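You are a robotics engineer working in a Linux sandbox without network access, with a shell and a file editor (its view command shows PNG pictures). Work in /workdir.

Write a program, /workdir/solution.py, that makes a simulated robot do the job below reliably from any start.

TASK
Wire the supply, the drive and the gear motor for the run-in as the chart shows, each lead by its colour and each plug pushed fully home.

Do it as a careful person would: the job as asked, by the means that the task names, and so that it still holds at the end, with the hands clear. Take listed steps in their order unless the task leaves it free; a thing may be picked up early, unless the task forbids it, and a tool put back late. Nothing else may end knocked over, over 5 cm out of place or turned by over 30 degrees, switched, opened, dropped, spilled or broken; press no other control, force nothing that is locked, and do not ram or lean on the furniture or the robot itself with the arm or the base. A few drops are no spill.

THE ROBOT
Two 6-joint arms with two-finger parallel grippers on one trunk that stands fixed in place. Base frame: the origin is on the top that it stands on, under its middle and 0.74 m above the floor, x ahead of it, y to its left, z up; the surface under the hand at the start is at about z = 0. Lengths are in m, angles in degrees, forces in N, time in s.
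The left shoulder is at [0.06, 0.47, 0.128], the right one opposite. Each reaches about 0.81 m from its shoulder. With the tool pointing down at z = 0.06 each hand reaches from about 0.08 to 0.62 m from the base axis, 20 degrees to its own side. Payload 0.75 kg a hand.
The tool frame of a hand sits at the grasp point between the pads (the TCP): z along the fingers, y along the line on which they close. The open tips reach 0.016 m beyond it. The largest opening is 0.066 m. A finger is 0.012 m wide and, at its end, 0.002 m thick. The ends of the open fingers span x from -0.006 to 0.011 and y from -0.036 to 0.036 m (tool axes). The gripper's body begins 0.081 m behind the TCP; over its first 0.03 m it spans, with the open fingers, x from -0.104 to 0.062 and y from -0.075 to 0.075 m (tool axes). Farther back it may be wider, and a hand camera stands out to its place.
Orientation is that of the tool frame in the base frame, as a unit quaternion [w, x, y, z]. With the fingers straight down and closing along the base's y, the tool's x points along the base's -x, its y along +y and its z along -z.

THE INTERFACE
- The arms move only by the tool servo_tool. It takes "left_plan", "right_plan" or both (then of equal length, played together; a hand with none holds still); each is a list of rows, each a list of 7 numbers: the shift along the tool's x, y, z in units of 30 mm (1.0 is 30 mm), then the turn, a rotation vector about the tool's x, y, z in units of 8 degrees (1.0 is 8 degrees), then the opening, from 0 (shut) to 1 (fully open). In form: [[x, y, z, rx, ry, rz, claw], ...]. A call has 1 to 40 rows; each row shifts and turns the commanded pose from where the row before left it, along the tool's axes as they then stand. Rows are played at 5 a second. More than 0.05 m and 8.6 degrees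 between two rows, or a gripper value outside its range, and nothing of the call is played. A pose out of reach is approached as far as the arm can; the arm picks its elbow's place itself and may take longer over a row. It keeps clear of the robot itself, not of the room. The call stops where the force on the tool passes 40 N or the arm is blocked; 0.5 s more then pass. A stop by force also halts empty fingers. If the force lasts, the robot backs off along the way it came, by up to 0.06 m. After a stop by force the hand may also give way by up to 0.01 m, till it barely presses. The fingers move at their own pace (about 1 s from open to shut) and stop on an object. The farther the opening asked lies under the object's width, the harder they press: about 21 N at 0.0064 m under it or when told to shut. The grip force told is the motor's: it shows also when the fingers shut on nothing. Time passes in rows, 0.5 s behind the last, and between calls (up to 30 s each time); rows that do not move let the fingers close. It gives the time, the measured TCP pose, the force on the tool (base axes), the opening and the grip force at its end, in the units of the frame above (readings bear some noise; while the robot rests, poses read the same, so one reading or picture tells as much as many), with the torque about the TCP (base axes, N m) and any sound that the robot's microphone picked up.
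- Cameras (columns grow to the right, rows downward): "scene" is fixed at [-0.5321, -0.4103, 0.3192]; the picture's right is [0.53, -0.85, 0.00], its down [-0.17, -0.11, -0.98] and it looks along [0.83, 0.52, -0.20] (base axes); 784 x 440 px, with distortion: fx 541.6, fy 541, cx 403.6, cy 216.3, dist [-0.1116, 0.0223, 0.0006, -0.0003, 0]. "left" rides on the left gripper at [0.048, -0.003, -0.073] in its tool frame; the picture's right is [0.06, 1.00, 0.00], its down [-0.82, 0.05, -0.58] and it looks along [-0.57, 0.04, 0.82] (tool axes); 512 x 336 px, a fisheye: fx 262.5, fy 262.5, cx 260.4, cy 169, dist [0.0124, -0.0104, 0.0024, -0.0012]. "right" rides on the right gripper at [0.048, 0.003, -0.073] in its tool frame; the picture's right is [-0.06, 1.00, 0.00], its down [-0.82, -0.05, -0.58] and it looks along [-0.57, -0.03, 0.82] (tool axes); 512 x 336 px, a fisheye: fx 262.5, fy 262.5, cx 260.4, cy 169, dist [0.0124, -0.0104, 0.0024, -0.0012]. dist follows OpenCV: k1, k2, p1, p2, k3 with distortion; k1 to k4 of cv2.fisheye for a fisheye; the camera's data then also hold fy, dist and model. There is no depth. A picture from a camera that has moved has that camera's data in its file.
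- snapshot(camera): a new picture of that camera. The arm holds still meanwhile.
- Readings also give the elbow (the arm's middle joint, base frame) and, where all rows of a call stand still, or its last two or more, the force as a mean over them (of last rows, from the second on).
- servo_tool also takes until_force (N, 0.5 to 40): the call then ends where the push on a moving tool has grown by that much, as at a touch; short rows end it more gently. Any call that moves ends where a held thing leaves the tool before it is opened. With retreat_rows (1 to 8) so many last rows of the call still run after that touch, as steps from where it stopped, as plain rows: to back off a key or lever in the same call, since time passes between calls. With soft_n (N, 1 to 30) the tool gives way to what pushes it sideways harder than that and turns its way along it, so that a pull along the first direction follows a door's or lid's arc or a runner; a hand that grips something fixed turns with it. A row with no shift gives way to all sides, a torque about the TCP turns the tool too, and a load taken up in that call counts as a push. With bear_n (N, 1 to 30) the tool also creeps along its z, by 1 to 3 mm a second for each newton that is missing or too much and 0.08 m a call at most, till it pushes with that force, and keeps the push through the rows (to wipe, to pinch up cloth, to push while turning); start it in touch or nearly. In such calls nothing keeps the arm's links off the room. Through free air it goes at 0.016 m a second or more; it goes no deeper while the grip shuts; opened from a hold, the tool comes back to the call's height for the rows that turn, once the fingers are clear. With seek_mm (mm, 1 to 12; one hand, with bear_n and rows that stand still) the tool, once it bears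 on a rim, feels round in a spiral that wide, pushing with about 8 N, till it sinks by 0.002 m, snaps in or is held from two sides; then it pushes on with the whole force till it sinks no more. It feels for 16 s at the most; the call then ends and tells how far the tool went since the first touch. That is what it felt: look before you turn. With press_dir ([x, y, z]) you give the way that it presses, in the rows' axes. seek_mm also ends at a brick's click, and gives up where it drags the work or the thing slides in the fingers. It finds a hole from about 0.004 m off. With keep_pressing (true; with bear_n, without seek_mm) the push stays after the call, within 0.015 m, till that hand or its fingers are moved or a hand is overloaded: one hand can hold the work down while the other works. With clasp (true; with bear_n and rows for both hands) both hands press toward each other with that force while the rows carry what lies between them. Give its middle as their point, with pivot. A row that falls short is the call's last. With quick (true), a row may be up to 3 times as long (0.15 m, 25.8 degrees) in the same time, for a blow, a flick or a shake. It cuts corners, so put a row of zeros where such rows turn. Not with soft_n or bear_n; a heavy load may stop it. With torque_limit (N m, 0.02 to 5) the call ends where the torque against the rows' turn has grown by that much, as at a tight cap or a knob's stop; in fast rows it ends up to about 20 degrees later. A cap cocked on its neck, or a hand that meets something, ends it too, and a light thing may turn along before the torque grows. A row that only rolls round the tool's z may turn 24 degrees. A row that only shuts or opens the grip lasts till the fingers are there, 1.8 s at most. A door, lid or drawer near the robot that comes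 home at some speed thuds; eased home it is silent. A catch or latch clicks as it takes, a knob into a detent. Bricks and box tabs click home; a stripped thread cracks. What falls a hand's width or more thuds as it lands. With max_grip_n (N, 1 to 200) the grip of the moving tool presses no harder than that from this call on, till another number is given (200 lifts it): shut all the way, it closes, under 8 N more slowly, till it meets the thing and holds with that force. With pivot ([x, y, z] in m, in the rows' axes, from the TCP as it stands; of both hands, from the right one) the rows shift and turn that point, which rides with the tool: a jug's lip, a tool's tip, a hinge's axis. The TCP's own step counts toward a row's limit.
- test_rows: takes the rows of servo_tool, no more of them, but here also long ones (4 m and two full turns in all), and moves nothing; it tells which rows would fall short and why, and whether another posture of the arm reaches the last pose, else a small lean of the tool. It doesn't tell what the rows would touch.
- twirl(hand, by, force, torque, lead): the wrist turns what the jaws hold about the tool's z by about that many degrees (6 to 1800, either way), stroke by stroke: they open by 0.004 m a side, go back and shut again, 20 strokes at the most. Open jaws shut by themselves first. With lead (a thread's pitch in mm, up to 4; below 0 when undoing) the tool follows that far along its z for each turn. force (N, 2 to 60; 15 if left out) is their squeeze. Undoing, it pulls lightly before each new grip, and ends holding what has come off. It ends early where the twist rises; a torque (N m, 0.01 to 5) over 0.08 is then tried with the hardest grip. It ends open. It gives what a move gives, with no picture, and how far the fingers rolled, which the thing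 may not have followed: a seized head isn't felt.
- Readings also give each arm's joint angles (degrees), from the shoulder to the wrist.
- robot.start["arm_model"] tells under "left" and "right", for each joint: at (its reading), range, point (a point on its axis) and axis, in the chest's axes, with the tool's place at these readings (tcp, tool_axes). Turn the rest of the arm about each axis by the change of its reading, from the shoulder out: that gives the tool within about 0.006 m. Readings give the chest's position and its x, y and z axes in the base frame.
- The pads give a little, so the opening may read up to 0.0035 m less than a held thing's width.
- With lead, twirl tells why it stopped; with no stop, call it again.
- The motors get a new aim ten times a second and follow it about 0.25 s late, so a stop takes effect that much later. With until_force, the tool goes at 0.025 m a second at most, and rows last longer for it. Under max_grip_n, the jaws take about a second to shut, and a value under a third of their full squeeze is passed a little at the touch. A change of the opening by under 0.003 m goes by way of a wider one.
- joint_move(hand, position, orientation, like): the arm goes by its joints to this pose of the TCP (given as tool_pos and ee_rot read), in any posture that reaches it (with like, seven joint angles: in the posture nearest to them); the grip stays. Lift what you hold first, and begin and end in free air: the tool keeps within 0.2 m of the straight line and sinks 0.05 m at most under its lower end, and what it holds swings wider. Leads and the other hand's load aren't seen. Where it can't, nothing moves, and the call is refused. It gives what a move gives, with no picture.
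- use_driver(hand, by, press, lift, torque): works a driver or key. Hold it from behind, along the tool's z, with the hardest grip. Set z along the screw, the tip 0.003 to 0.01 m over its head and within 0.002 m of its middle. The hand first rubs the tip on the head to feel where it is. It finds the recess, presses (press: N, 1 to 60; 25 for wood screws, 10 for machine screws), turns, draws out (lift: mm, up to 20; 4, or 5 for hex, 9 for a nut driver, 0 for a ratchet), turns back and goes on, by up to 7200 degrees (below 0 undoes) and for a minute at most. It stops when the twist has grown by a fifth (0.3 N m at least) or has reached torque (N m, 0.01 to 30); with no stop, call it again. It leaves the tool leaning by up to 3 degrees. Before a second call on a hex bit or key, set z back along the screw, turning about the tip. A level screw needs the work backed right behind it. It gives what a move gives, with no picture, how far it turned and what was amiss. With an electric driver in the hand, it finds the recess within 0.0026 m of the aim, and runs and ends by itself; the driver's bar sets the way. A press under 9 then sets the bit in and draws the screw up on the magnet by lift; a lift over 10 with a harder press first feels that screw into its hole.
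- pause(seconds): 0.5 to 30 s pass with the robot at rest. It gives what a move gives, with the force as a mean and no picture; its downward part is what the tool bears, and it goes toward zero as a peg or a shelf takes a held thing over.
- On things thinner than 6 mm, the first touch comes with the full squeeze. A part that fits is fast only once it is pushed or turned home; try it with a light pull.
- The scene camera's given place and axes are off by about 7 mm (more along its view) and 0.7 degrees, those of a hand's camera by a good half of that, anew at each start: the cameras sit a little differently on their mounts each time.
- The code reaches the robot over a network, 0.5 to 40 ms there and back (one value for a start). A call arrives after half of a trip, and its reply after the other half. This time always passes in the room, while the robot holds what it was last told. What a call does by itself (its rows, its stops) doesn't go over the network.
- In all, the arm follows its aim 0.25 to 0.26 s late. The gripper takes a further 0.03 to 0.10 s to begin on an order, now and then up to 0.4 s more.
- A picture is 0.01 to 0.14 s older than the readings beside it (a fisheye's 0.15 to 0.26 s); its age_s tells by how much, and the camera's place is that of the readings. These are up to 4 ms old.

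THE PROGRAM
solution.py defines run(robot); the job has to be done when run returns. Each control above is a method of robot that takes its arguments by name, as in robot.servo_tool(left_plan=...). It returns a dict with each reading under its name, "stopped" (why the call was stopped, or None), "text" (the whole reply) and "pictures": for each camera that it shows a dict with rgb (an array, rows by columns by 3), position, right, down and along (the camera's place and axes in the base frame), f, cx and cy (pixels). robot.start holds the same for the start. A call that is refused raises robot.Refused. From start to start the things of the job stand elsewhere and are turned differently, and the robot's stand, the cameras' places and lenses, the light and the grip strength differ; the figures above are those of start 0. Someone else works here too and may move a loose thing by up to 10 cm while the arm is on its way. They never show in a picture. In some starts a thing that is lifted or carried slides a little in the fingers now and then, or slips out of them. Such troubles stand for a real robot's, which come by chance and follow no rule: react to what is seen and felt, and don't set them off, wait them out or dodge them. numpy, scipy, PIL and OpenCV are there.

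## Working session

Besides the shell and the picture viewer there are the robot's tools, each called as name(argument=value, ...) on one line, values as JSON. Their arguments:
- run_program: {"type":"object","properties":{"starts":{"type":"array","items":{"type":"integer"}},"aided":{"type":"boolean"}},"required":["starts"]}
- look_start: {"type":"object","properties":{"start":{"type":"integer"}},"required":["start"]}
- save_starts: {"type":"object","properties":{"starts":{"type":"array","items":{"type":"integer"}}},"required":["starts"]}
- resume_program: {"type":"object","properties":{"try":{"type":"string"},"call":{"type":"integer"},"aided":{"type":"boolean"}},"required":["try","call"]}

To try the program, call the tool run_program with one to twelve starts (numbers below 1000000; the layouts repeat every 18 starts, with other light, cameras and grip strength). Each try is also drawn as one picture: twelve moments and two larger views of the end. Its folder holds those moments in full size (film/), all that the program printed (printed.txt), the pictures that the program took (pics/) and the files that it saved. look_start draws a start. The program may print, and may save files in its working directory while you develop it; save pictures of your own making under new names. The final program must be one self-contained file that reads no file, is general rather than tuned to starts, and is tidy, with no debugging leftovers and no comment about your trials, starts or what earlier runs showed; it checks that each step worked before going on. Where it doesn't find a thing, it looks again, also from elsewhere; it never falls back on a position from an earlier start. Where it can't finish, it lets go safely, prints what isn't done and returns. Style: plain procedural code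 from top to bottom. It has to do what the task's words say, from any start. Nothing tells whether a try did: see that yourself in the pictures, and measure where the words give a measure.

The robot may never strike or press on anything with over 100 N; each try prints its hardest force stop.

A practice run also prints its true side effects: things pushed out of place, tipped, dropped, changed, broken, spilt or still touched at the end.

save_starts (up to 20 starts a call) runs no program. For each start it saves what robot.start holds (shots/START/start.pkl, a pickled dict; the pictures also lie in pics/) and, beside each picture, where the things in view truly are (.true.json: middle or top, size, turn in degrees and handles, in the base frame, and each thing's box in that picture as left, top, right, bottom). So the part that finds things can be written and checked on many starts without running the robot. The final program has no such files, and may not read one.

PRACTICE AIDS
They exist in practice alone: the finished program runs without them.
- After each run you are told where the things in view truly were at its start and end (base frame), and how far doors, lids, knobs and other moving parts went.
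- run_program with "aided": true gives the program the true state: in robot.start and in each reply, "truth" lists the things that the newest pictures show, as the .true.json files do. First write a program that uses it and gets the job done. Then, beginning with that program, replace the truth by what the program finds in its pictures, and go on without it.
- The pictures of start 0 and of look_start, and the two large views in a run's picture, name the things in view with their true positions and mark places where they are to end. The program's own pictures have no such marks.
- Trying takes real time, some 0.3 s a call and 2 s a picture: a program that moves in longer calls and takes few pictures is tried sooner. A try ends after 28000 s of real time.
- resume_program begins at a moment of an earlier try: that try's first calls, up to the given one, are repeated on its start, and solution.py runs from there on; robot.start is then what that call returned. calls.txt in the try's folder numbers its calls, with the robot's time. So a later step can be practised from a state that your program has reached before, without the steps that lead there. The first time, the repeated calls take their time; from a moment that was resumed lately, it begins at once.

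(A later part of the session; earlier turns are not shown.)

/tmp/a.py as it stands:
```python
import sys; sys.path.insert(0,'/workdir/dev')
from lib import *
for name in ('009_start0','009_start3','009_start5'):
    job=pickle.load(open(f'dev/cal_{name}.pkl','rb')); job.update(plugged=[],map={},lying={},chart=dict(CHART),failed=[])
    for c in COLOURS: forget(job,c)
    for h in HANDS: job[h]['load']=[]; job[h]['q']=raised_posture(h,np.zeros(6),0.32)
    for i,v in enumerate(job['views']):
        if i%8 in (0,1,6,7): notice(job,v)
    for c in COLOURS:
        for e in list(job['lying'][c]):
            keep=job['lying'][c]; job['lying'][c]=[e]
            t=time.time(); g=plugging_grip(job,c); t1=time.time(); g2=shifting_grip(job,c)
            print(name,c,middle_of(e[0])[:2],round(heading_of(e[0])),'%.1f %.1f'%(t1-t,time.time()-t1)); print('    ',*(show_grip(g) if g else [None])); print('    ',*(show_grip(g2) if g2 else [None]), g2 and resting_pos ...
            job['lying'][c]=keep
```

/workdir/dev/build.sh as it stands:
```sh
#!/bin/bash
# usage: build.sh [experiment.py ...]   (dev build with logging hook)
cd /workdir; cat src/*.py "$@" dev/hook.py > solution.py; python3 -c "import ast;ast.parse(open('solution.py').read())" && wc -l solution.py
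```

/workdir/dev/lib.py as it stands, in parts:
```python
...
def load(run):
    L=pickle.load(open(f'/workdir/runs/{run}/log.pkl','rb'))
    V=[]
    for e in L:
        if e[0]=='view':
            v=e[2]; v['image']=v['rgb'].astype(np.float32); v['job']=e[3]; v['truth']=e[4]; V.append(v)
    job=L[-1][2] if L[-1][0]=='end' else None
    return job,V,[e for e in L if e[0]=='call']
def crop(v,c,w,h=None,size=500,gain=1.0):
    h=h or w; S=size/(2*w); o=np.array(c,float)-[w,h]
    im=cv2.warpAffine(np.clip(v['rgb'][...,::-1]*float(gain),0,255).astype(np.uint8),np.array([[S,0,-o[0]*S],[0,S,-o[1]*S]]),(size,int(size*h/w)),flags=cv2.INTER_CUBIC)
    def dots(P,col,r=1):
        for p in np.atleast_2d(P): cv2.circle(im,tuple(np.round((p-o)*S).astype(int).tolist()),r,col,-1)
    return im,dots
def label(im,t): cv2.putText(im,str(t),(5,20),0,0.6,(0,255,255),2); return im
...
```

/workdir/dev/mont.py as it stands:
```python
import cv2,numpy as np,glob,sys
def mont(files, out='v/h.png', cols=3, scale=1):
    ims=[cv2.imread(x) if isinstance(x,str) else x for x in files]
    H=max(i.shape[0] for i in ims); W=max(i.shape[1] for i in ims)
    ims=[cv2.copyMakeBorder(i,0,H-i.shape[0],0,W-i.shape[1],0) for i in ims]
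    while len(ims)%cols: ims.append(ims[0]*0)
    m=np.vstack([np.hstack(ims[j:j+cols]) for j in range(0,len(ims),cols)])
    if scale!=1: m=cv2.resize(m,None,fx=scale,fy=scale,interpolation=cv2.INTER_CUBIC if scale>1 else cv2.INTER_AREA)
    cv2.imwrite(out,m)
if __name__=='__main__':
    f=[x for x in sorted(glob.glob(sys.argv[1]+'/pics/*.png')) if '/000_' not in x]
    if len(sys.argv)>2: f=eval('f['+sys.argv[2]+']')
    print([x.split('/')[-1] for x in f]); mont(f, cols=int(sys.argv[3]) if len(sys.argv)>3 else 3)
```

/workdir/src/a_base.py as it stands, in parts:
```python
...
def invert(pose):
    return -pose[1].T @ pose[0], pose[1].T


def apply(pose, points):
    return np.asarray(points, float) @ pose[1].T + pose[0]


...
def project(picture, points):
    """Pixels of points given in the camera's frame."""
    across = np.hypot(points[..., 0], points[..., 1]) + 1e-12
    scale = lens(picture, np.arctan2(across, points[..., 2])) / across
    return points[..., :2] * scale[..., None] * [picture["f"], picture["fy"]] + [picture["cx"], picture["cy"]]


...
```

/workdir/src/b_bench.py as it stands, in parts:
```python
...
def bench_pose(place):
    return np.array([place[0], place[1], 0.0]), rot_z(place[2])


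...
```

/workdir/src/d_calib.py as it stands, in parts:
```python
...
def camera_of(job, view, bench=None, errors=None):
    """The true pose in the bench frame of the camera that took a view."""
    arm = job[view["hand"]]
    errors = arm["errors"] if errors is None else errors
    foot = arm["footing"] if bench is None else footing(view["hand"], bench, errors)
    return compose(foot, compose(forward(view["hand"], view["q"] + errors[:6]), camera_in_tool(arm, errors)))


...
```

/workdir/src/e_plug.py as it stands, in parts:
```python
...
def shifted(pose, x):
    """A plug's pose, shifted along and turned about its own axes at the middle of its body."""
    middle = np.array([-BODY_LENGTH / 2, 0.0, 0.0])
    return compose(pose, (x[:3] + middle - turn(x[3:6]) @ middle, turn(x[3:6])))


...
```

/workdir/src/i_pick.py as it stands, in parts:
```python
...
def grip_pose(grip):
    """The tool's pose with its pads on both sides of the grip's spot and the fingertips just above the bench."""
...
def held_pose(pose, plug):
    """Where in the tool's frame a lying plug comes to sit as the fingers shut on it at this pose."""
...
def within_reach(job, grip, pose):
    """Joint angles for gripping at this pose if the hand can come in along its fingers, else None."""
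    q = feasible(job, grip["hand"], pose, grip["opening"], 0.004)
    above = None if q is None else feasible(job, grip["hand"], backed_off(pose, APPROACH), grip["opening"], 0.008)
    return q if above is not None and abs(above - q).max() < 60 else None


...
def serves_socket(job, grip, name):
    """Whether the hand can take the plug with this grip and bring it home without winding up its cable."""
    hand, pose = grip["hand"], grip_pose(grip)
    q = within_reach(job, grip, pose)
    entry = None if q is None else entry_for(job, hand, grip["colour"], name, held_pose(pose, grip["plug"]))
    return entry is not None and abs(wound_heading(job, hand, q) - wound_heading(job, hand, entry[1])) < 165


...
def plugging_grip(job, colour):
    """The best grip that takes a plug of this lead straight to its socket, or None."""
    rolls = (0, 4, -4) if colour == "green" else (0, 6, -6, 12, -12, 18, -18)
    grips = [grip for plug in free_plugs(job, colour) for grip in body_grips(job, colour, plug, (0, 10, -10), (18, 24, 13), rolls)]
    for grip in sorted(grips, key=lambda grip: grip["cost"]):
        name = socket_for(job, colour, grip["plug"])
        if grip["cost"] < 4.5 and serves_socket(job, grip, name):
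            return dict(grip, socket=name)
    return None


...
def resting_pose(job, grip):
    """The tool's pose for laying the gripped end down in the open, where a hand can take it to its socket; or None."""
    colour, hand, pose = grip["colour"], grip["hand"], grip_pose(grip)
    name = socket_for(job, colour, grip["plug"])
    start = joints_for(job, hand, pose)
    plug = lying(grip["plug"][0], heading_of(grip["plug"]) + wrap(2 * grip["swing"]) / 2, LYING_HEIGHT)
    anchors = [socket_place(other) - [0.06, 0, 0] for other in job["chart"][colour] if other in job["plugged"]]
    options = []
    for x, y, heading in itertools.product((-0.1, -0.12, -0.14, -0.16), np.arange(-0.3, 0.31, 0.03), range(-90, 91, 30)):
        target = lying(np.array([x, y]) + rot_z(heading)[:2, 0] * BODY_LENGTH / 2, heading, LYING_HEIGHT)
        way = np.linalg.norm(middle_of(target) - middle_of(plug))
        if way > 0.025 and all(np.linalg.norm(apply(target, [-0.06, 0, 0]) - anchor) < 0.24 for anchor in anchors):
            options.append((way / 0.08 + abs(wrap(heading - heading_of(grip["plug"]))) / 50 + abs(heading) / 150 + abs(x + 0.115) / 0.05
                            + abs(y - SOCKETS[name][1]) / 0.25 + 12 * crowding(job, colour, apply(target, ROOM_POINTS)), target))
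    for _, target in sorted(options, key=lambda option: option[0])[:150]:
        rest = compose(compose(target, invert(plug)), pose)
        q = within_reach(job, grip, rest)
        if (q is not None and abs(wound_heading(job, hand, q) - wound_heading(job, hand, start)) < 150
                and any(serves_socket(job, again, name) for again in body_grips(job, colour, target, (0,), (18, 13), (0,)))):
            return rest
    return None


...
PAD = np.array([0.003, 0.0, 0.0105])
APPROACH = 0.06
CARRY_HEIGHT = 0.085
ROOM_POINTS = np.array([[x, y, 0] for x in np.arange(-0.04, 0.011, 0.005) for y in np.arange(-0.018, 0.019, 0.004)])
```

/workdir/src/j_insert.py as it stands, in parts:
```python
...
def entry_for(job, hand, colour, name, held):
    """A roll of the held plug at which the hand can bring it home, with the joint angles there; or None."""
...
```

```bash
cd /workdir; export OMP_NUM_THREADS=1 OPENBLAS_NUM_THREADS=1; python3 - <<'E'
s=open('src/i_pick.py').read()
s=s.replace('''    entry = None if q is None else entry_for(job, hand, grip["colour"], name, held_pose(pose, grip["plug"]))
''','''    tipped_up = shifted(held_pose(pose, grip["plug"]), np.array([0, 0, 0, 0, -4.0, 0]))
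    entry = None if q is None else entry_for(job, hand, grip["colour"], name, tipped_up)
''')
s=s.replace("(0, 10, -10), (18, 24, 13), rolls)","(0, 10, -10), PITCHES, rolls)").replace("(0,), (18, 13), (0,))","(0,), PITCHES, (0,))")
s=s.replace('''    for grip in sorted(grips, key=lambda grip: grip["cost"]):
        if within_reach(job, grip, grip_pose(grip)) is not None and resting_pose(job, grip) is not None:
            return grip
    return None
''','''    grips.sort(key=lambda grip: grip["cost"])
    reachable = (grip for grip in grips if within_reach(job, grip, grip_pose(grip)) is not None)
    return next((grip for grip in itertools.islice(reachable, 15) if resting_pose(job, grip) is not None), None)
''')
s=s.replace("[:150]","[:80]")
s=s.replace("APPROACH = 0.06\n","PITCHES = (19, 27, 14)\nAPPROACH = 0.06\n")
open('src/i_pick.py','w').write(s)
E
timeout 300 python3 -u /tmp/a.py | cut -c1-150
```

```text
009_start0 red [-0.122 -0.025] -94 0.0 3.0
     right red + body [-0.122 -0.025] -94 swing/pitch/roll 0 19 -6 open 0.031 cost 0.5
     right red None body [-0.122 -0.025] -94 swing/pitch/roll 180 10 0 open 0.031 cost 0.3 [-0.1    0.001  0.018] [90. 10.  0.]
009_start0 red [-0.054  0.324] 79 0.1 2.3
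     left red 24 V body [-0.054  0.324] 79 swing/pitch/roll 0 19 -12 open 0.031 cost 0.6
     left red None body [-0.054  0.324] 79 swing/pitch/roll 180 10 20 open 0.031 cost 1.8 [-0.105  0.301  0.02 ] [-123.    9.   20.]
009_start0 black [-0.052 -0.138] -85 0.1 2.1
     right black - body [-0.052 -0.138] -85 swing/pitch/roll 10 19 12 open 0.034 cost 1.3
     right black None body [-0.052 -0.138] -85 swing/pitch/roll 180 10 0 open 0.031 cost 0.0 [-0.1   -0.119  0.018] [90. 10.  0.]
009_start0 black [-0.045  0.215] 79 0.1 2.7
     left black 0 V body [-0.045  0.215] 79 swing/pitch/roll -10 19 -12 open 0.034 cost 1.3
     left black None body [-0.045  0.215] 79 swing/pitch/roll 180 10 20 open 0.031 cost 1.8 [-0.125  0.211  0.02 ] [-123.    9.   20.]
009_start0 orange [-0.153  0.154] 104 0.3 2.7
     left orange MOTOR body [-0.153  0.154] 104 swing/pitch/roll -10 19 12 open 0.034 cost 1.8
     left orange None body [-0.153  0.154] 104 swing/pitch/roll 180 10 0 open 0.031 cost 0.7 [-0.12   0.149  0.018] [-90.  10.   0.]
009_start0 orange [-0.208 -0.187] -106 0.3 2.6
     right orange motor POWER body [-0.208 -0.187] -106 swing/pitch/roll 0 19 -18 open 0.031 cost 1.9
     right orange None body [-0.208 -0.187] -106 swing/pitch/roll 180 10 0 open 0.031 cost 0.5 [-0.16  -0.179  0.018] [90. 10.  0.]
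009_start0 green [-0.138 -0.23 ] -88 0.1 2.0
     right green motor ENCODER body [-0.138 -0.23 ] -88 swing/pitch/roll 0 27 -4 open 0.031 cost 0.5
     right green None body [-0.138 -0.23 ] -88 swing/pitch/roll 0 10 0 open 0.031 cost 0.0 [-0.12  -0.211  0.018] [-90.  10.  -0.]
009_start0 green [-0.188  0.118] 101 0.1 2.1
     right green ENCODER body [-0.188  0.118] 101 swing/pitch/roll 0 19 0 open 0.031 cost 1.6
     left green None body [-0.188  0.118] 101 swing/pitch/roll 180 10 0 open 0.031 cost 0.1 [-0.12   0.149  0.018] [-90.  10.   0.]
009_start3 red [-0.119 -0.009] -93 0.0 1.5
     right red + body [-0.119 -0.009] -93 swing/pitch/roll 0 19 0 open 0.031 cost 0.0
     right red None body [-0.119 -0.009] -93 swing/pitch/roll 0 10 0 open 0.031 cost 0.0 [-0.12   0.029  0.018] [-90.  10.   0.]
009_start3 red [-0.101  0.347] 87 0.0 2.1
     left red 24 V body [-0.101  0.347] 87 swing/pitch/roll 0 19 0 open 0.031 cost 0.1
     left red None body [-0.101  0.347] 87 swing/pitch/roll 0 10 0 open 0.031 cost 0.1 [-0.12   0.301  0.018] [90. 10.  0.]
009_start3 black [-0.057 -0.1  ] -95 0.1 1.1
     right black - body [-0.057 -0.1  ] -95 swing/pitch/roll 10 19 12 open 0.034 cost 1.3
     right black None body [-0.057 -0.1  ] -95 swing/pitch/roll 180 10 -10 open 0.031 cost 0.4 [-0.122 -0.089  0.02 ] [ 92.  10. -10.]
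009_start3 black [-0.06   0.254] 90 0.1 1.3
     right black 0 V body [-0.06   0.254] 90 swing/pitch/roll 0 19 -18 open 0.031 cost 3.7
     left black None body [-0.06   0.254] 90 swing/pitch/roll 180 10 10 open 0.031 cost 0.4 [-0.102  0.239  0.02 ] [-92.  10.  10.]
009_start3 orange [-0.109 -0.29 ] -100 0.0 1.1
     right orange motor POWER body [-0.109 -0.29 ] -100 swing/pitch/roll 0 19 -6 open 0.031 cost 0.5
     right orange None body [-0.109 -0.29 ] -100 swing/pitch/roll 0 25 0 open 0.031 cost 1.1 [-0.12  -0.238  0.019] [-90.  25.   0.]
009_start3 orange [-0.022  0.053] 66 0.2 1.2
     None
     right orange None cable [-0.048  0.002] 60 swing/pitch/roll 180 0 10 open 0.020 cost 3.1 [-0.135 -0.079  0.016] [-126.    0.   10.]
009_start3 green [-0.179 -0.205] -91 0.1 1.3
     right green motor ENCODER body [-0.179 -0.205] -91 swing/pitch/roll 10 27 0 open 0.034 cost 1.1
     right green None body [-0.179 -0.205] -91 swing/pitch/roll 180 10 0 open 0.031 cost 0.0 [-0.12  -0.209  0.018] [90. 10.  0.]
009_start3 green [-0.179  0.152] 91 0.1 1.0
     right green ENCODER body [-0.179  0.152] 91 swing/pitch/roll 10 19 0 open 0.034 cost 1.9
     left green None body [-0.179  0.152] 91 swing/pitch/roll 180 10 0 open 0.031 cost 0.0 [-0.14   0.149  0.018] [-90.  10.   0.]
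009_start5 red [-0.132 -0.017] -122 0.3 2.2
     left red + body [-0.132 -0.017] -122 swing/pitch/roll 0 19 0 open 0.031 cost 1.2
     right red None body [-0.132 -0.017] -122 swing/pitch/roll 180 10 0 open 0.031 cost 0.2 [-0.12   0.031  0.018] [90. 10.  0.]
009_start5 red [-0.096  0.314] 83 0.0 1.2
     left red 24 V body [-0.096  0.314] 83 swing/pitch/roll 0 19 0 open 0.031 cost 0.1
     left red None body [-0.096  0.314] 83 swing/pitch/roll 0 10 0 open 0.031 cost 0.1 [-0.12   0.301  0.018] [90. 10.  0.]
009_start5 black [-0.041 -0.19 ] -88 0.1 1.2
     right black - body [-0.041 -0.19 ] -88 swing/pitch/roll 10 19 12 open 0.034 cost 1.3
     right black None body [-0.041 -0.19 ] -88 swing/pitch/roll 0 10 10 open 0.031 cost 0.4 [-0.121 -0.182  0.02 ] [-62.  10.  10.]
009_start5 orange [-0.102 -0.138] -91 0.0 1.1
     right orange motor POWER body [-0.102 -0.138] -91 swing/pitch/roll 0 19 0 open 0.031 cost 0.1
     right orange None body [-0.102 -0.138] -91 swing/pitch/roll 0 10 0 open 0.031 cost 0.1 [-0.12  -0.211  0.018] [-90.  10.   0.]
009_start5 orange [-0.026  0.195] 53 0.0 1.1
     left orange MOTOR body [-0.026  0.195] 53 swing/pitch/roll -10 27 -6 open 0.034 cost 1.5
     left orange None body [-0.026  0.195] 53 swing/pitch/roll 0 38 -10 open 0.031 cost 2.4 [-0.124  0.152  0.02 ] [  8.  37. -13.]
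009_start5 green [-0.174 -0.145] -87 0.0 1.1
     right green motor ENCODER body [-0.174 -0.145] -87 swing/pitch/roll 10 27 -4 open 0.034 cost 1.1
     right green None body [-0.174 -0.145] -87 swing/pitch/roll 180 10 0 open 0.031 cost 0.0 [-0.121 -0.179  0.018] [120.  10.   0.]
009_start5 green [-0.193  0.212] 94 0.0 1.1
     right green ENCODER body [-0.193  0.212] 94 swing/pitch/roll 0 19 0 open 0.031 cost 1.8
     left green None body [-0.193  0.212] 94 swing/pitch/roll 180 10 0 open 0.031 cost 0.0 [-0.12   0.149  0.018] [-90.  10.   0.]
```

```bash
cd /workdir; dev/build.sh
```

```text
1527 solution.py
```

run_program(starts=[0], aided=true)

```text
start 0: the program ran to its end; ended at 606 s after 352 calls; force stops 0; side effects: none; picture: runs/020_start0/film.png
truly, at the start (base frame, m): red lead middle [0.143, 0.141, 0.003]; red plug middle [0.181, 0.318, 0.008], turned -11.0 degrees; red plug middle [0.112, -0.037, 0.008], turned 176.0 degrees; black lead middle [0.174, 0.03, 0.003]; black plug middle [0.19, 0.207, 0.008], turned -12.0 degrees; black plug middle [0.183, -0.149, 0.008], turned -175.0 degrees; orange lead middle [0.082, -0.028, 0.007]; orange plug middle [0.082, 0.145, 0.008], turned -176.0 degrees; orange plug middle [0.027, -0.196, 0.008], turned 172.0 degrees; green lead middle [0.073, -0.065, 0.003]; green plug middle [0.046, 0.112, 0.008], turned 8.0 degrees; green plug middle [0.097, -0.241, 0.008], turned -178.0 degrees; wiring chart middle [0.516, -0.015, 0.142], turned -109.0 degrees
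truly, at the end (base frame, m): red lead middle [0.141, 0.186, 0.034]; red plug middle [0.222, 0.29, 0.048], turned -89.0 degrees; red plug middle [0.222, 0.072, 0.048], turned -90.0 degrees; black lead middle [0.174, 0.088, 0.03]; black plug middle [0.222, 0.19, 0.048], turned 83.0 degrees; black plug middle [0.222, 0.02, 0.048], turned -90.0 degrees; orange lead middle [0.187, -0.156, 0.038]; orange plug middle [0.22, -0.036, 0.048], turned -80.0 degrees; orange plug middle [0.218, -0.219, 0.048], turned -91.0 degrees; green lead middle [0.102, -0.202, 0.017]; green plug middle [0.093, -0.067, 0.011], turned 15.0 degrees; green plug middle [0.22, -0.278, 0.048], turned -90.0 degrees
(1.0))]
[280] GRIP right orange motor POWER body [-0.188 -0.195] 175 swing/pitch/roll -10 19 0 open 0.027 cost 1.7
[284] close fit 1.0 [ 0.1 -0.8  0. ] -0.1
[287] shut 0.014 [-0.8  0.1 -0. ]
checkpoint 290
[291]    held 0.61 [ 11.5   1.6 -11.2] [4.3 4.2 0.9]
[291]    held 0.62 [10.2  1.9 -9.6] [4.2 5.5 0.9]
[291]    tip [-13.7   1.6   6.5] correction [0.2 0.3 0.1]
[291]    no room to push
checkpoint 298
[298] == LEAD orange ['-', '0 V', '24 V', '+', 'motor ENCODER', 'MOTOR'] {'red': 0, 'black': 0, 'orange': 1, 'green': 4}
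[300] survey right -0.11 0.21 0 [(array([-0.122, -0.184]), 84, np.float64(1.0))]
[300] GRIP right orange motor POWER body [-0.122 -0.184] 84 swing/pitch/roll 0 19 0 open 0.031 cost 0.6
[304] close fit 1.0 [-0.5 -0.3  0. ] 0.6
[307] shut 0.0151 [1.5 1.7 1. ]
checkpoint 310
[311]    held 0.73 [ 11.    1.1 -14.1] [ 3.9 11.9  1.1]
[311]    held 0.71 [  9.4   1.4 -12.2] [ 3.6 14.5  1.1]
[311]    tip [-11.3   1.    3.7] correction [ 0.3 -0.4 -0.4]
[315]    push 2 [ 2.  -0.4 -0.1] [-3.2 -6.7 -0.9] [0. 0. 0.]
[316]    push 5 [ 2.3 -0.  -0.2] [-8.6 -5.5  1. ] [0. 0. 0.]
[317]    push 8 [ 2.4  0.4 -0.4] [-12.   -6.4   2.8] [0. 0. 0.]
[318]    held 0.71 [  8.6   0.  -15.8] [ 0.8 20.4  0.3]
[318]    held 0.69 [  8.6   0.1 -15.7] [ 0.8 20.5  0.3]
[318]    tip [ 0.4 -1.8 -4.5] correction [0.2 0.4 0.2]
[323]    push 2 [ 1.1 -0.2  0.7] [-2.9 -5.4  0.9] [0. 0. 0.]
[324]    push 5 [ 2.8 -0.2  0.3] [-8.  -7.   4.1] [0. 0. 0.]
[325]    push 8 [ 4.6  0.  -1. ] [-9.3 -8.8  3.6] [ 0.   0.  -0.2]
[326]    push 11 [ 5.5  0.2 -1.1] [-13.3  -5.1   0.1] [0.  0.  0.4]
   !! call 327 None [('heard', 'snap')]
[327]    push 14 [ 8.1  0.  -1. ] [-11.4  -6.3   0.9] [ 0.  -0.1  0.9]
[331]    home? motor POWER 0.6 [2.7 0.9 5. ] [-20.8 -15.1  -2.8]
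checkpoint 330
[331] == LEAD green ['-', '0 V', '24 V', '+', 'motor ENCODER', 'MOTOR', 'motor POWER'] {'red': 0, 'black': 0, 'orange': 1, 'green': 4}
[331] GRIP right green ENCODER body [-0.14  -0.057] 111 swing/pitch/roll 0 27 4 open 0.031 cost 1.9
[335] close fit 0.45 [-1.2  0.7  0. ] 2.8
[338] shut 0.0204 [0.2 0.5 0.3]
checkpoint 341
[341] == LEAD green ['-', '0 V', '24 V', '+', 'motor ENCODER', 'MOTOR', 'motor POWER'] {'red': 0, 'black': 0, 'orange': 1, 'green': 5}
[341] GRIP right green ENCODER body [-0.142 -0.054] 106 swing/pitch/roll 0 14 0 open 0.031 cost 2.4
[345] close fit 0.62 [-0.5  0.5  0. ] 0.4
[348] shut 0.0206 [0.1 0.6 0.5]
Not done: the green lead is not plugged into ENCODER.
cpu 58 s, robot time 605.6, calls 352
```

```bash
cd /workdir; grep -v "^checkpoint" runs/020_start0/printed.txt | sed 's/np.float64//g; s/array//g' | cut -c1-170 | head -190
```

```text
[36] == LEAD black [] {'red': 0, 'black': 0, 'orange': 0, 'green': 0}
[36] GRIP right black - body [-0.052 -0.138] -85 swing/pitch/roll 10 19 12 open 0.034 cost 1.3
[40] close fit 1.0 [ 0.4 -0.6  0. ] 0.2
[43] shut 0.014 [ 0.3 -0.7  0.2]
[47]    held 0.65 [ 10.2  -0.4 -18.2] [-1.2 20.9 -0.4]
[47]    held 0.63 [ 10.1  -0.4 -17.9] [-1.3 21.  -0.4]
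[47]    tip [-10.6  -2.   -0.3] correction [-0.2  0.4  0.1]
[54]    push 2 [ 1.2 -0.6 -0.1] [-0.9 -8.5  0.2] [0. 0. 0.]
[55]    push 5 [ 2.3 -0.2 -0.6] [-3.5 -7.3  0.6] [0. 0. 0.]
[56]    push 8 [ 3.6 -0.4 -0.5] [-4.7 -7.5  3. ] [0. 0. 0.]
[57]    push 11 [ 6.8 -0.2 -0.5] [ -6.1 -13.    2.4] [0.  0.2 0.3]
[58]    push 14 [ 7.2 -0.1 -0.5] [ -6.  -12.8   4. ] [0.  0.2 0.5]
[59]    push 17 [ 7.7 -0.  -0.5] [ -9.3 -15.3   2. ] [0.  0.3 0.7]
[60]    push 20 [ 8.4 -0.1 -0.3] [ -9.2 -10.7   4.1] [0.  0.2 0.8]
[61]    push 23 [ 8.9  0.2 -0.8] [-11.1 -14.    3.6] [0.  0.2 0.8]
   !! call 62 None [('heard', 'snap')]
[62]    push 26 [13.1  0.2 -0.7] [-10.8  -9.9   6.1] [0. 0. 1.]
[66]    home? - 0.59 [1.5 0.4 5.8] [ 23.  -16.7   3.4]
[66] == LEAD black ['-'] {'red': 0, 'black': 0, 'orange': 0, 'green': 0}
[69] survey left -0.11 0.21 0 [(([-0.032,  0.211]), 67, (1.0))]
[69] GRIP left black 0 V body [-0.032  0.211] 67 swing/pitch/roll 0 19 -18 open 0.031 cost 1.4
[73] close fit 0.99 [-0.5  0.6  0. ] 0.1
[76] shut 0.0147 [-0.3 -0.   0.2]
[80]    held 0.71 [ 10.7   0.1 -19.2] [-0.  20.3 -0. ]
[80]    held 0.73 [ 10.8   0.1 -19.3] [ 0.  20.3  0. ]
[80]    tip [-11.5   0.   -1. ] correction [ 0.1 -0.1  0.1]
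[85]    push 2 [ 1.2  0.1 -0.7] [-4.   6.5  0.3] [0. 0. 0.]
[86]    push 5 [ 3.6  0.1 -0.4] [-4.8  5.8  1. ] [0. 0. 0.]
[87]    push 8 [ 6.5 -0.  -0.7] [-5.7  6.8  1. ] [0.  0.  0.3]
[88]    push 11 [ 7.7  0.3 -0.8] [-4.   2.2 -4.6] [0.  0.1 0.7]
[89]    push 14 [ 8.2  0.1 -0.7] [-9.2  7.8 -1.1] [ 0.  -0.   1.1]
[90]    push 17 [ 9.1 -0.2 -1.3] [-13.3   8.5   1.7] [ 0.  -0.1  1.4]
[91]    push 20 [ 9.4 -0.2 -1.3] [-13.4   6.8   1.3] [ 0.  -0.   1.9]
   !! call 92 None [('heard', 'snap')]
[92]    push 23 [13.3  0.1 -1. ] [-17.2  11.5   1.5] [0.  0.2 2.4]
[96]    home? 0 V 0.57 [2.2 0.  5.9] [ 11.5 -18.6   2.8]
[96] == LEAD red ['-', '0 V'] {'red': 0, 'black': 0, 'orange': 0, 'green': 0}
[96] GRIP left red 24 V body [-0.054  0.324] 79 swing/pitch/roll 0 19 -12 open 0.031 cost 0.6
[100] close fit 1.0 [0.1 0.1 0. ] -0.1
[103] shut 0.0147 [-0.3  0.4  0.3]
[107]    held 0.82 [  9.6   0.1 -18.1] [-0.1 20.5 -0. ]
[107]    tip [-11.6   1.2  -1. ] correction [-0.6 -0.3  0. ]
[112]    push 2 [1.5 0.1 0.4] [-2.5  5.1  0.1] [0. 0. 0.]
[113]    push 5 [ 3.7  0.3 -1. ] [-3.9  5.6  0.9] [0. 0. 0.]
[114]    push 8 [ 6.   0.5 -0.7] [-3.5  5.7 -2.3] [ 0.  -0.3  0.6]
[115]    push 11 [ 7.9  0.5 -0.9] [-7.5  7.3  2.3] [ 0.  -0.5  1. ]
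[116]    push 14 [ 8.8  0.3 -1.4] [-14.1   7.5   1.8] [ 0.  -0.8  1.4]
[117]    push 17 [ 9.8  0.3 -1.8] [-16.1   7.8   3.8] [ 0.  -0.9  2.2]
[118]    push 20 [10.2  0.  -2.5] [-21.5  10.3   3.3] [ 0.  -0.9  3. ]
   !! call 119 None [('heard', 'snap')]
[119]    push 23 [14.6  0.4 -0.4] [-10.2   3.9  -8.6] [ 0.  -0.8  4.2]
[123]    home? 24 V 0.67 [ 3.1 -0.4  5.4] [  4.6 -17.1   1.1]
[123] == LEAD red ['-', '0 V', '24 V'] {'red': 0, 'black': 0, 'orange': 0, 'green': 0}
[126] survey right -0.11 0.06 0 [(([-0.124,  0.014]), -81, (0.89))]
[126] GRIP right red + body [-0.124  0.014] -81 swing/pitch/roll 10 19 0 open 0.027 cost 3.0
[130] close fit 0.94 [ 0.1 -0.2  0. ] -0.4
[133] shut 0.014 [0.2 0.2 1.2]
[137]    held 0.72 [ 13.7   0.1 -16.6] [-0.1 15.4 -0. ]
[137]    held 0.77 [ 13.9   0.7 -12.7] [1.1 8.2 0.3]
[137]    tip [-9.9 -0.6  3.4] correction [-0.2  0.4  0.1]
[142]    push 2 [1.2 1.  0.2] [ -2.8 -13.6  -1.1] [0. 0. 0.]
[143]    push 5 [2.3 1.1 1.5] [ 1.  13.1  0.5] [0. 0. 0.]
[144]    push 8 [3.9 1.3 1.7] [ -3.5 -12.7   1.6] [0. 0. 0.]
[145]    push 11 [ 4.2  0.8 -1.9] [-3.  -4.3  4.4] [ 0.  -1.  -1.3]
[146]    push 14 [ 5.3  1.  -1.6] [-5.1 -7.3  0.4] [ 0.  -1.3 -0. ]
[147]    push 17 [ 7.8  0.8 -1.8] [ -6.7 -12.6  -2.6] [ 0.  -1.7  0.9]
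[148]    push 20 [ 8.   0.9 -0.8] [-5.7 -4.5 -7.3] [ 0. -2.  2.]
[149]    push 23 [ 8.8  0.9 -0.6] [ -9.1 -15.2  -1.1] [ 0.  -2.3  2.2]
[150]    push 26 [ 9.3  0.8 -0.5] [-10.3 -15.9  -1.2] [ 0.  -2.6  2.3]
[151]    push 29 [ 9.8  1.  -0.5] [-12.  -19.5  -0.6] [ 0.  -2.8  2.1]
[152]    push 32 [10.3  1.3 -0.6] [-11.3  -3.7  -4.7] [ 0.  -3.2  2.1]
   !! call 153 None [('heard', 'snap')]
[153]    push 35 [14.2  1.4 -0.6] [-13.1 -12.4   1.9] [ 0.  -3.6  1.9]
[157]    home? + 0.65 [2.6 1.1 4.9] [-21.5 -15.   -2.4]
[157] == LEAD green ['-', '0 V', '24 V', '+'] {'red': 0, 'black': 0, 'orange': 0, 'green': 0}
[157] GRIP right green motor ENCODER body [-0.139 -0.229] -88 swing/pitch/roll 0 27 -4 open 0.031 cost 0.5
[161] close fit 0.88 [ 0.4 -0.4  0. ] 0.0
[164] shut 0.015 [-0.5  0.2 -0.7]
[168]    held 0.89 [ 11.3  -0.3 -17.2] [-0.3 22.4 -0.1]
[168]    tip [-9.9  0.   1.5] correction [-0.  -0.3 -0.1]
[172]    push 2 [ 0.9 -0.7 -0.2] [-3.2 -3.7  0.6] [0. 0. 0.]
[173]    push 5 [ 1.3 -0.2 -0.4] [-11.9  -5.7   6.8] [0. 0. 0.]
[174]    push 8 [ 1.9  0.7 -0.8] [-14.   -5.9   6.6] [0. 0. 0.]
[175]    held 0.87 [ 10.6  -0.2 -15.8] [-0.7 21.7 -0.3]
[175]    tip [ 0.6 -0.   0.1] correction [0.1 0.3 0.3]
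[180]    push 2 [ 0.6  0.2 -0.1] [-8.2 -5.7  5.6] [0. 0. 0.]
[181]    push 5 [ 0.8  0.3 -0.5] [-12.9  -7.    6.5] [0. 0. 0.]
[182]    held 0.84 [ 10.6  -0.2 -15.5] [-0.9 21.  -0.3]
[182]    tip [0.5 0.5 0.2] correction [0.1 0.1 0.1]
[190]    push 2 [1.5 0.  0.6] [-3.9 -5.2  1.2] [0. 0. 0.]
[191]    push 5 [4.2 0.1 0.6] [-4.2 -4.7  0.7] [0. 0. 0.]
[192]    push 8 [ 5.8  0.1 -0.6] [-7.8 -6.3  4.1] [ 0.  -0.  -0.4]
[193]    push 11 [ 7.2  0.2 -0.8] [-11.8  -7.6   3.9] [ 0.  -0.2 -0.1]
   !! call 194 None [('heard', 'snap')]
[194]    push 14 [10.3  0.1 -0.8] [-10.6  -4.3   2.8] [ 0.  -0.4  0.3]
[198]    home? motor ENCODER 0.59 [ 4.1 -0.   4.6] [ -2.  -14.1  -0.8]
[198] == LEAD green ['-', '0 V', '24 V', '+', 'motor ENCODER'] {'red': 0, 'black': 0, 'orange': 0, 'green': 0}
[201] survey left -0.11 0.06 0 []
[203] survey left -0.11 0.21 0 [(([-0.17 ,  0.009]), 102, (0.84))]
[203] GRIP right green None cable [-0.164 -0.03 ] 90 swing/pitch/roll 180 0 -10 open 0.020 cost 1.9
[206] no longer in reach
[206] == LEAD green ['-', '0 V', '24 V', '+', 'motor ENCODER'] {'red': 0, 'black': 0, 'orange': 0, 'green': 1}
[206] GRIP right green None cable [-0.162 -0.05 ] 90 swing/pitch/roll 0 0 0 open 0.020 cost 2.4
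[212] shut 0.0029 [ 1.3 -0.4 -0.4]
[213] lay down at [-0.1198 -0.1256  0.0157] [83.0383  0.      0.    ]
[218] == LEAD green ['-', '0 V', '24 V', '+', 'motor ENCODER'] {'red': 0, 'black': 0, 'orange': 0, 'green': 2}
[220] survey right -0.11 0.06 0 [(([-0.139, -0.059]), 121, (0.91))]
[220] GRIP right green ENCODER body [-0.139 -0.059] 121 swing/pitch/roll 0 19 0 open 0.024 cost 0.7
[224] close fit 0.22 [-4.3  6.9  0. ] 2.0
[227] shut 0.0207 [0.5 1.1 1.2]
[230] == LEAD green ['-', '0 V', '24 V', '+', 'motor ENCODER'] {'red': 0, 'black': 0, 'orange': 0, 'green': 3}
[230] GRIP right green ENCODER body [-0.139 -0.059] 121 swing/pitch/roll 10 27 4 open 0.027 cost 3.1
[234] close fit 0.56 [-0.1  2.5  0. ] -2.7
[237] shut 0.0209 [-1.8 -0.  -0. ]
[240] == LEAD orange ['-', '0 V', '24 V', '+', 'motor ENCODER'] {'red': 0, 'black': 0, 'orange': 0, 'green': 4}
[240] GRIP right orange MOTOR body [-0.156  0.147] 99 swing/pitch/roll 0 19 0 open 0.031 cost 2.3
[244] close fit 1.0 [0.  0.3 0. ] -0.2
[247] shut 0.0142 [-0.7 -0.4 -0.5]
[251]    held 0.82 [ 12.9   0.9 -12.9] [2.4 9.9 0.6]
[251]    tip [-11.4   1.1   3.7] correction [-0.2  0.4  0.4]
[255]    push 2 [0.9 0.3 0.2] [-3.4 -8.3 -1.6] [0. 0. 0.]
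[256]    push 5 [ 1.  1. -0.] [-3.9 -5.7  1.6] [0. 0. 0.]
[257]    held 0.81 [ 11.8   0.4 -16. ] [ 1.2 18.5  0.4]
[257]    tip [ 0.2  0.3 -4.7] correction [-0.2  0.4  0.5]
[263]    push 2 [ 0.6  0.6 -0.4] [-3.  -6.1  2.7] [0. 0. 0.]
[264]    push 5 [ 1.5  0.6 -0.4] [-3.  -8.   1.6] [0. 0. 0.]
[265]    push 8 [ 2.6  0.6 -0.4] [-6.6 -9.   3.2] [0. 0. 0.]
[266]    push 11 [ 3.6  0.8 -0.3] [-6.6 -4.4 -1.5] [ 0.  -0.5  0.2]
[267]    push 14 [ 4.6  0.7 -0.4] [-10.  -13.2   2.7] [ 0.  -1.1  0.3]
[268]    push 17 [ 5.   0.8 -0.4] [-10.5  -9.6   3. ] [ 0.  -1.5  0.4]
[269]    push 20 [ 5.6  1.  -0.4] [-12.4 -12.4   3.9] [ 0.  -2.1  0.4]
   !! call 270 None [('heard', 'snap')]
[270]    push 23 [ 9.3  0.8 -0.8] [-11.7  -8.5   2.4] [ 0.  -2.7  0.5]
[274]    home? MOTOR 0.65 [2.  0.8 5.4] [-10.5 -15.2  -1.9]
[274] == LEAD orange ['-', '0 V', '24 V', '+', 'motor ENCODER', 'MOTOR'] {'red': 0, 'black': 0, 'orange': 0, 'green': 4}
[276] survey right -0.11 0.21 0 []
[278] survey right -0.11 0.06 0 []
[280] survey right -0.14 0.25 -20 [(([-0.188, -0.195]), 175, (1.0))]
[280] GRIP right orange motor POWER body [-0.188 -0.195] 175 swing/pitch/roll -10 19 0 open 0.027 cost 1.7
[284] close fit 1.0 [ 0.1 -0.8  0. ] -0.1
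[287] shut 0.014 [-0.8  0.1 -0. ]
[291]    held 0.61 [ 11.5   1.6 -11.2] [4.3 4.2 0.9]
[291]    held 0.62 [10.2  1.9 -9.6] [4.2 5.5 0.9]
[291]    tip [-13.7   1.6   6.5] correction [0.2 0.3 0.1]
[291]    no room to push
[298] == LEAD orange ['-', '0 V', '24 V', '+', 'motor ENCODER', 'MOTOR'] {'red': 0, 'black': 0, 'orange': 1, 'green': 4}
[300] survey right -0.11 0.21 0 [(([-0.122, -0.184]), 84, (1.0))]
[300] GRIP right orange motor POWER body [-0.122 -0.184] 84 swing/pitch/roll 0 19 0 open 0.031 cost 0.6
[304] close fit 1.0 [-0.5 -0.3  0. ] 0.6
[307] shut 0.0151 [1.5 1.7 1. ]
[311]    held 0.73 [ 11.    1.1 -14.1] [ 3.9 11.9  1.1]
[311]    held 0.71 [  9.4   1.4 -12.2] [ 3.6 14.5  1.1]
[311]    tip [-11.3   1.    3.7] correction [ 0.3 -0.4 -0.4]
[315]    push 2 [ 2.  -0.4 -0.1] [-3.2 -6.7 -0.9] [0. 0. 0.]
[316]    push 5 [ 2.3 -0.  -0.2] [-8.6 -5.5  1. ] [0. 0. 0.]
[317]    push 8 [ 2.4  0.4 -0.4] [-12.   -6.4   2.8] [0. 0. 0.]
[318]    held 0.71 [  8.6   0.  -15.8] [ 0.8 20.4  0.3]
[318]    held 0.69 [  8.6   0.1 -15.7] [ 0.8 20.5  0.3]
[318]    tip [ 0.4 -1.8 -4.5] correction [0.2 0.4 0.2]
[323]    push 2 [ 1.1 -0.2  0.7] [-2.9 -5.4  0.9] [0. 0. 0.]
[324]    push 5 [ 2.8 -0.2  0.3] [-8.  -7.   4.1] [0. 0. 0.]
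[325]    push 8 [ 4.6  0.  -1. ] [-9.3 -8.8  3.6] [ 0.   0.  -0.2]
[326]    push 11 [ 5.5  0.2 -1.1] [-13.3  -5.1   0.1] [0.  0.  0.4]
   !! call 327 None [('heard', 'snap')]
[327]    push 14 [ 8.1  0.  -1. ] [-11.4  -6.3   0.9] [ 0.  -0.1  0.9]
[331]    home? motor POWER 0.6 [2.7 0.9 5. ] [-20.8 -15.1  -2.8]
[331] == LEAD green ['-', '0 V', '24 V', '+', 'motor ENCODER', 'MOTOR', 'motor POWER'] {'red': 0, 'black': 0, 'orange': 1, 'green': 4}
[331] GRIP right green ENCODER body [-0.14  -0.057] 111 swing/pitch/roll 0 27 4 open 0.031 cost 1.9
[335] close fit 0.45 [-1.2  0.7  0. ] 2.8
[338] shut 0.0204 [0.2 0.5 0.3]
[341] == LEAD green ['-', '0 V', '24 V', '+', 'motor ENCODER', 'MOTOR', 'motor POWER'] {'red': 0, 'black': 0, 'orange': 1, 'green': 5}
[341] GRIP right green ENCODER body [-0.142 -0.054] 106 swing/pitch/roll 0 14 0 open 0.031 cost 2.4
[345] close fit 0.62 [-0.5  0.5  0. ] 0.4
[348] shut 0.0206 [0.1 0.6 0.5]
Not done: the green lead is not plugged into ENCODER.
cpu 58 s, robot time 605.6, calls 352
```

View /workdir/runs/020_start0/film.png

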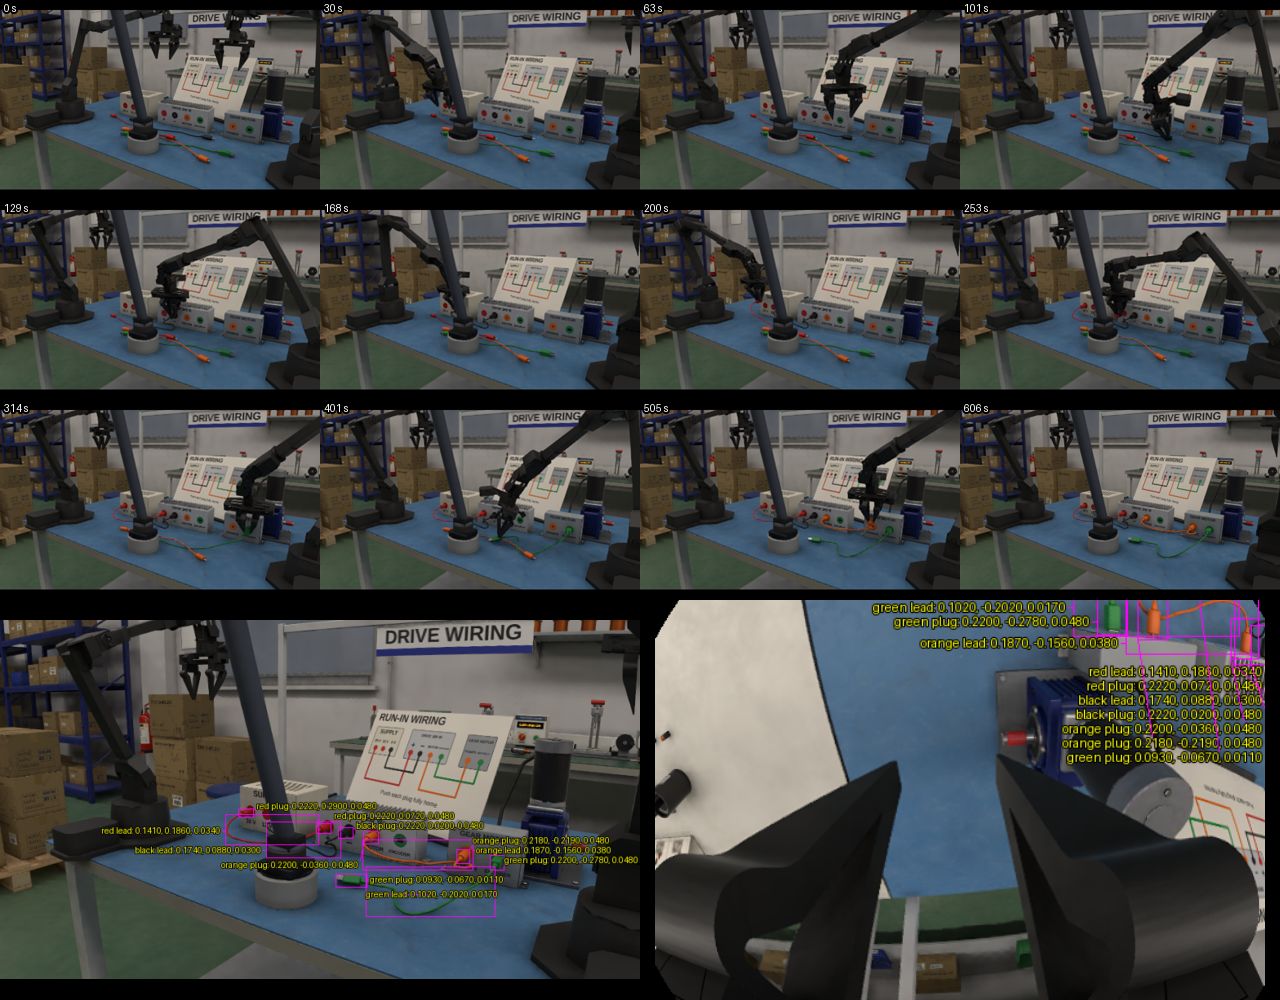

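```bash
cd /workdir; export OMP_NUM_THREADS=1 OPENBLAS_NUM_THREADS=1; cat > /tmp/b.py <<'E'
import sys; sys.path.insert(0,'/workdir/dev')
from lib import *
job,V,C=load('020_start0')
ims=[]
for v in V:
    T=[t for t in v['truth'] or [] if t['name']=='green plug']
    if v['n'] in (159,161,203,206,220,222,224,232,234,333,335,345) or 157<v['n']<162:
        t=max(T,key=lambda t:t['centre'][1]) if v['n']>170 else min(T,key=lambda t:t['centre'][1])
        print(v['n'],{k:x for k,x in t.items() if k!='name'})
        b=t['box']; c=((b[0]+b[2])/2,(b[1]+b[3])/2)
        im,_=crop(v,c,max(b[2]-b[0],b[3]-b[1])*0.8,size=360,gain=1.2); ims.append(label(im,v['n']))
mont(ims,cols=4)
E
python3 /tmp/b.py
```

```text
159 {'centre': [0.097, -0.241, 0.008], 'size': [0.016, 0.015, 0.053], 'yaw': -178.0, 'tilt': 90, 'foot_top_z': [0.0, 0.015]}Traceback (most recent call last):
  File "/tmp/b.py", line 10, in <module>
    b=t['box']; c=((b[0]+b[2])/2,(b[1]+b[3])/2)
      ~^^^^^^^
KeyError: 'box'
```

```bash
cd /workdir; export OMP_NUM_THREADS=1 OPENBLAS_NUM_THREADS=1; cat >> dev/lib.py <<'E'
def at_truth(job,v,t,half=0.035,size=360,gain=1.2):
    p=apply(invert(camera_of(job,v)),apply(invert(bench_pose(job['bench'])),t['centre']))
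    return crop(v,project(v,p),half/np.linalg.norm(p)*v['f'],size=size,gain=gain)
E
cat > /tmp/b.py <<'E'
import sys; sys.path.insert(0,'/workdir/dev')
from lib import *
job,V,C=load('020_start0')
ims=[]
for v in V:
    T=[t for t in v['truth'] or [] if t['name']=='green plug']
    if v['n'] in (159,161,203,206,220,222,224,232,234,333,335,345):
        t=max(T,key=lambda t:t['centre'][1]) if v['n']>170 else min(T,key=lambda t:t['centre'][1])
        print(v['n'],{k:x for k,x in t.items() if k!='name'})
        im,_=at_truth(job,v,t); ims.append(label(im,v['n']))
mont(ims,cols=4)
E
python3 /tmp/b.py
```

```text
159 {'centre': [0.097, -0.241, 0.008], 'size': [0.016, 0.015, 0.053], 'yaw': -178.0, 'tilt': 90, 'foot_top_z': [0.0, 0.015]}
161 {'centre': [0.097, -0.241, 0.008], 'size': [0.016, 0.015, 0.053], 'yaw': -178.0, 'tilt': 90, 'foot_top_z': [0.0, 0.015]}
203 {'centre': [0.064, 0.008, 0.008], 'size': [0.016, 0.015, 0.053], 'yaw': 8.0, 'tilt': 90, 'foot_top_z': [0.0, 0.015]}
206 {'centre': [0.064, 0.008, 0.008], 'size': [0.016, 0.015, 0.053], 'yaw': 8.0, 'tilt': 90, 'foot_top_z': [0.0, 0.015]}
220 {'centre': [0.095, -0.067, 0.014], 'size': [0.016, 0.015, 0.053], 'yaw': 14.0, 'tilt': 73, 'foot_top_z': [-0.004, 0.033]}
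222 {'centre': [0.095, -0.067, 0.014], 'size': [0.016, 0.015, 0.053], 'yaw': 14.0, 'tilt': 73, 'foot_top_z': [-0.004, 0.033]}
224 {'centre': [0.095, -0.067, 0.014], 'size': [0.016, 0.015, 0.053], 'yaw': 14.0, 'tilt': 73, 'foot_top_z': [-0.004, 0.033]}
232 {'centre': [0.095, -0.066, 0.012], 'size': [0.016, 0.015, 0.053], 'yaw': 24.0, 'tilt': 83, 'foot_top_z': [-0.001, 0.026]}
234 {'centre': [0.095, -0.066, 0.012], 'size': [0.016, 0.015, 0.053], 'yaw': 24.0, 'tilt': 83, 'foot_top_z': [-0.001, 0.026]}
333 {'centre': [0.093, -0.067, 0.011], 'size': [0.016, 0.015, 0.053], 'yaw': 18.0, 'tilt': 90, 'foot_top_z': [0.0, 0.022]}
335 {'centre': [0.093, -0.067, 0.011], 'size': [0.016, 0.015, 0.053], 'yaw': 18.0, 'tilt': 90, 'foot_top_z': [0.0, 0.022]}
345 {'centre': [0.093, -0.067, 0.011], 'size': [0.016, 0.015, 0.053], 'yaw': 16.0, 'tilt': 90, 'foot_top_z': [0.0, 0.022]}
```

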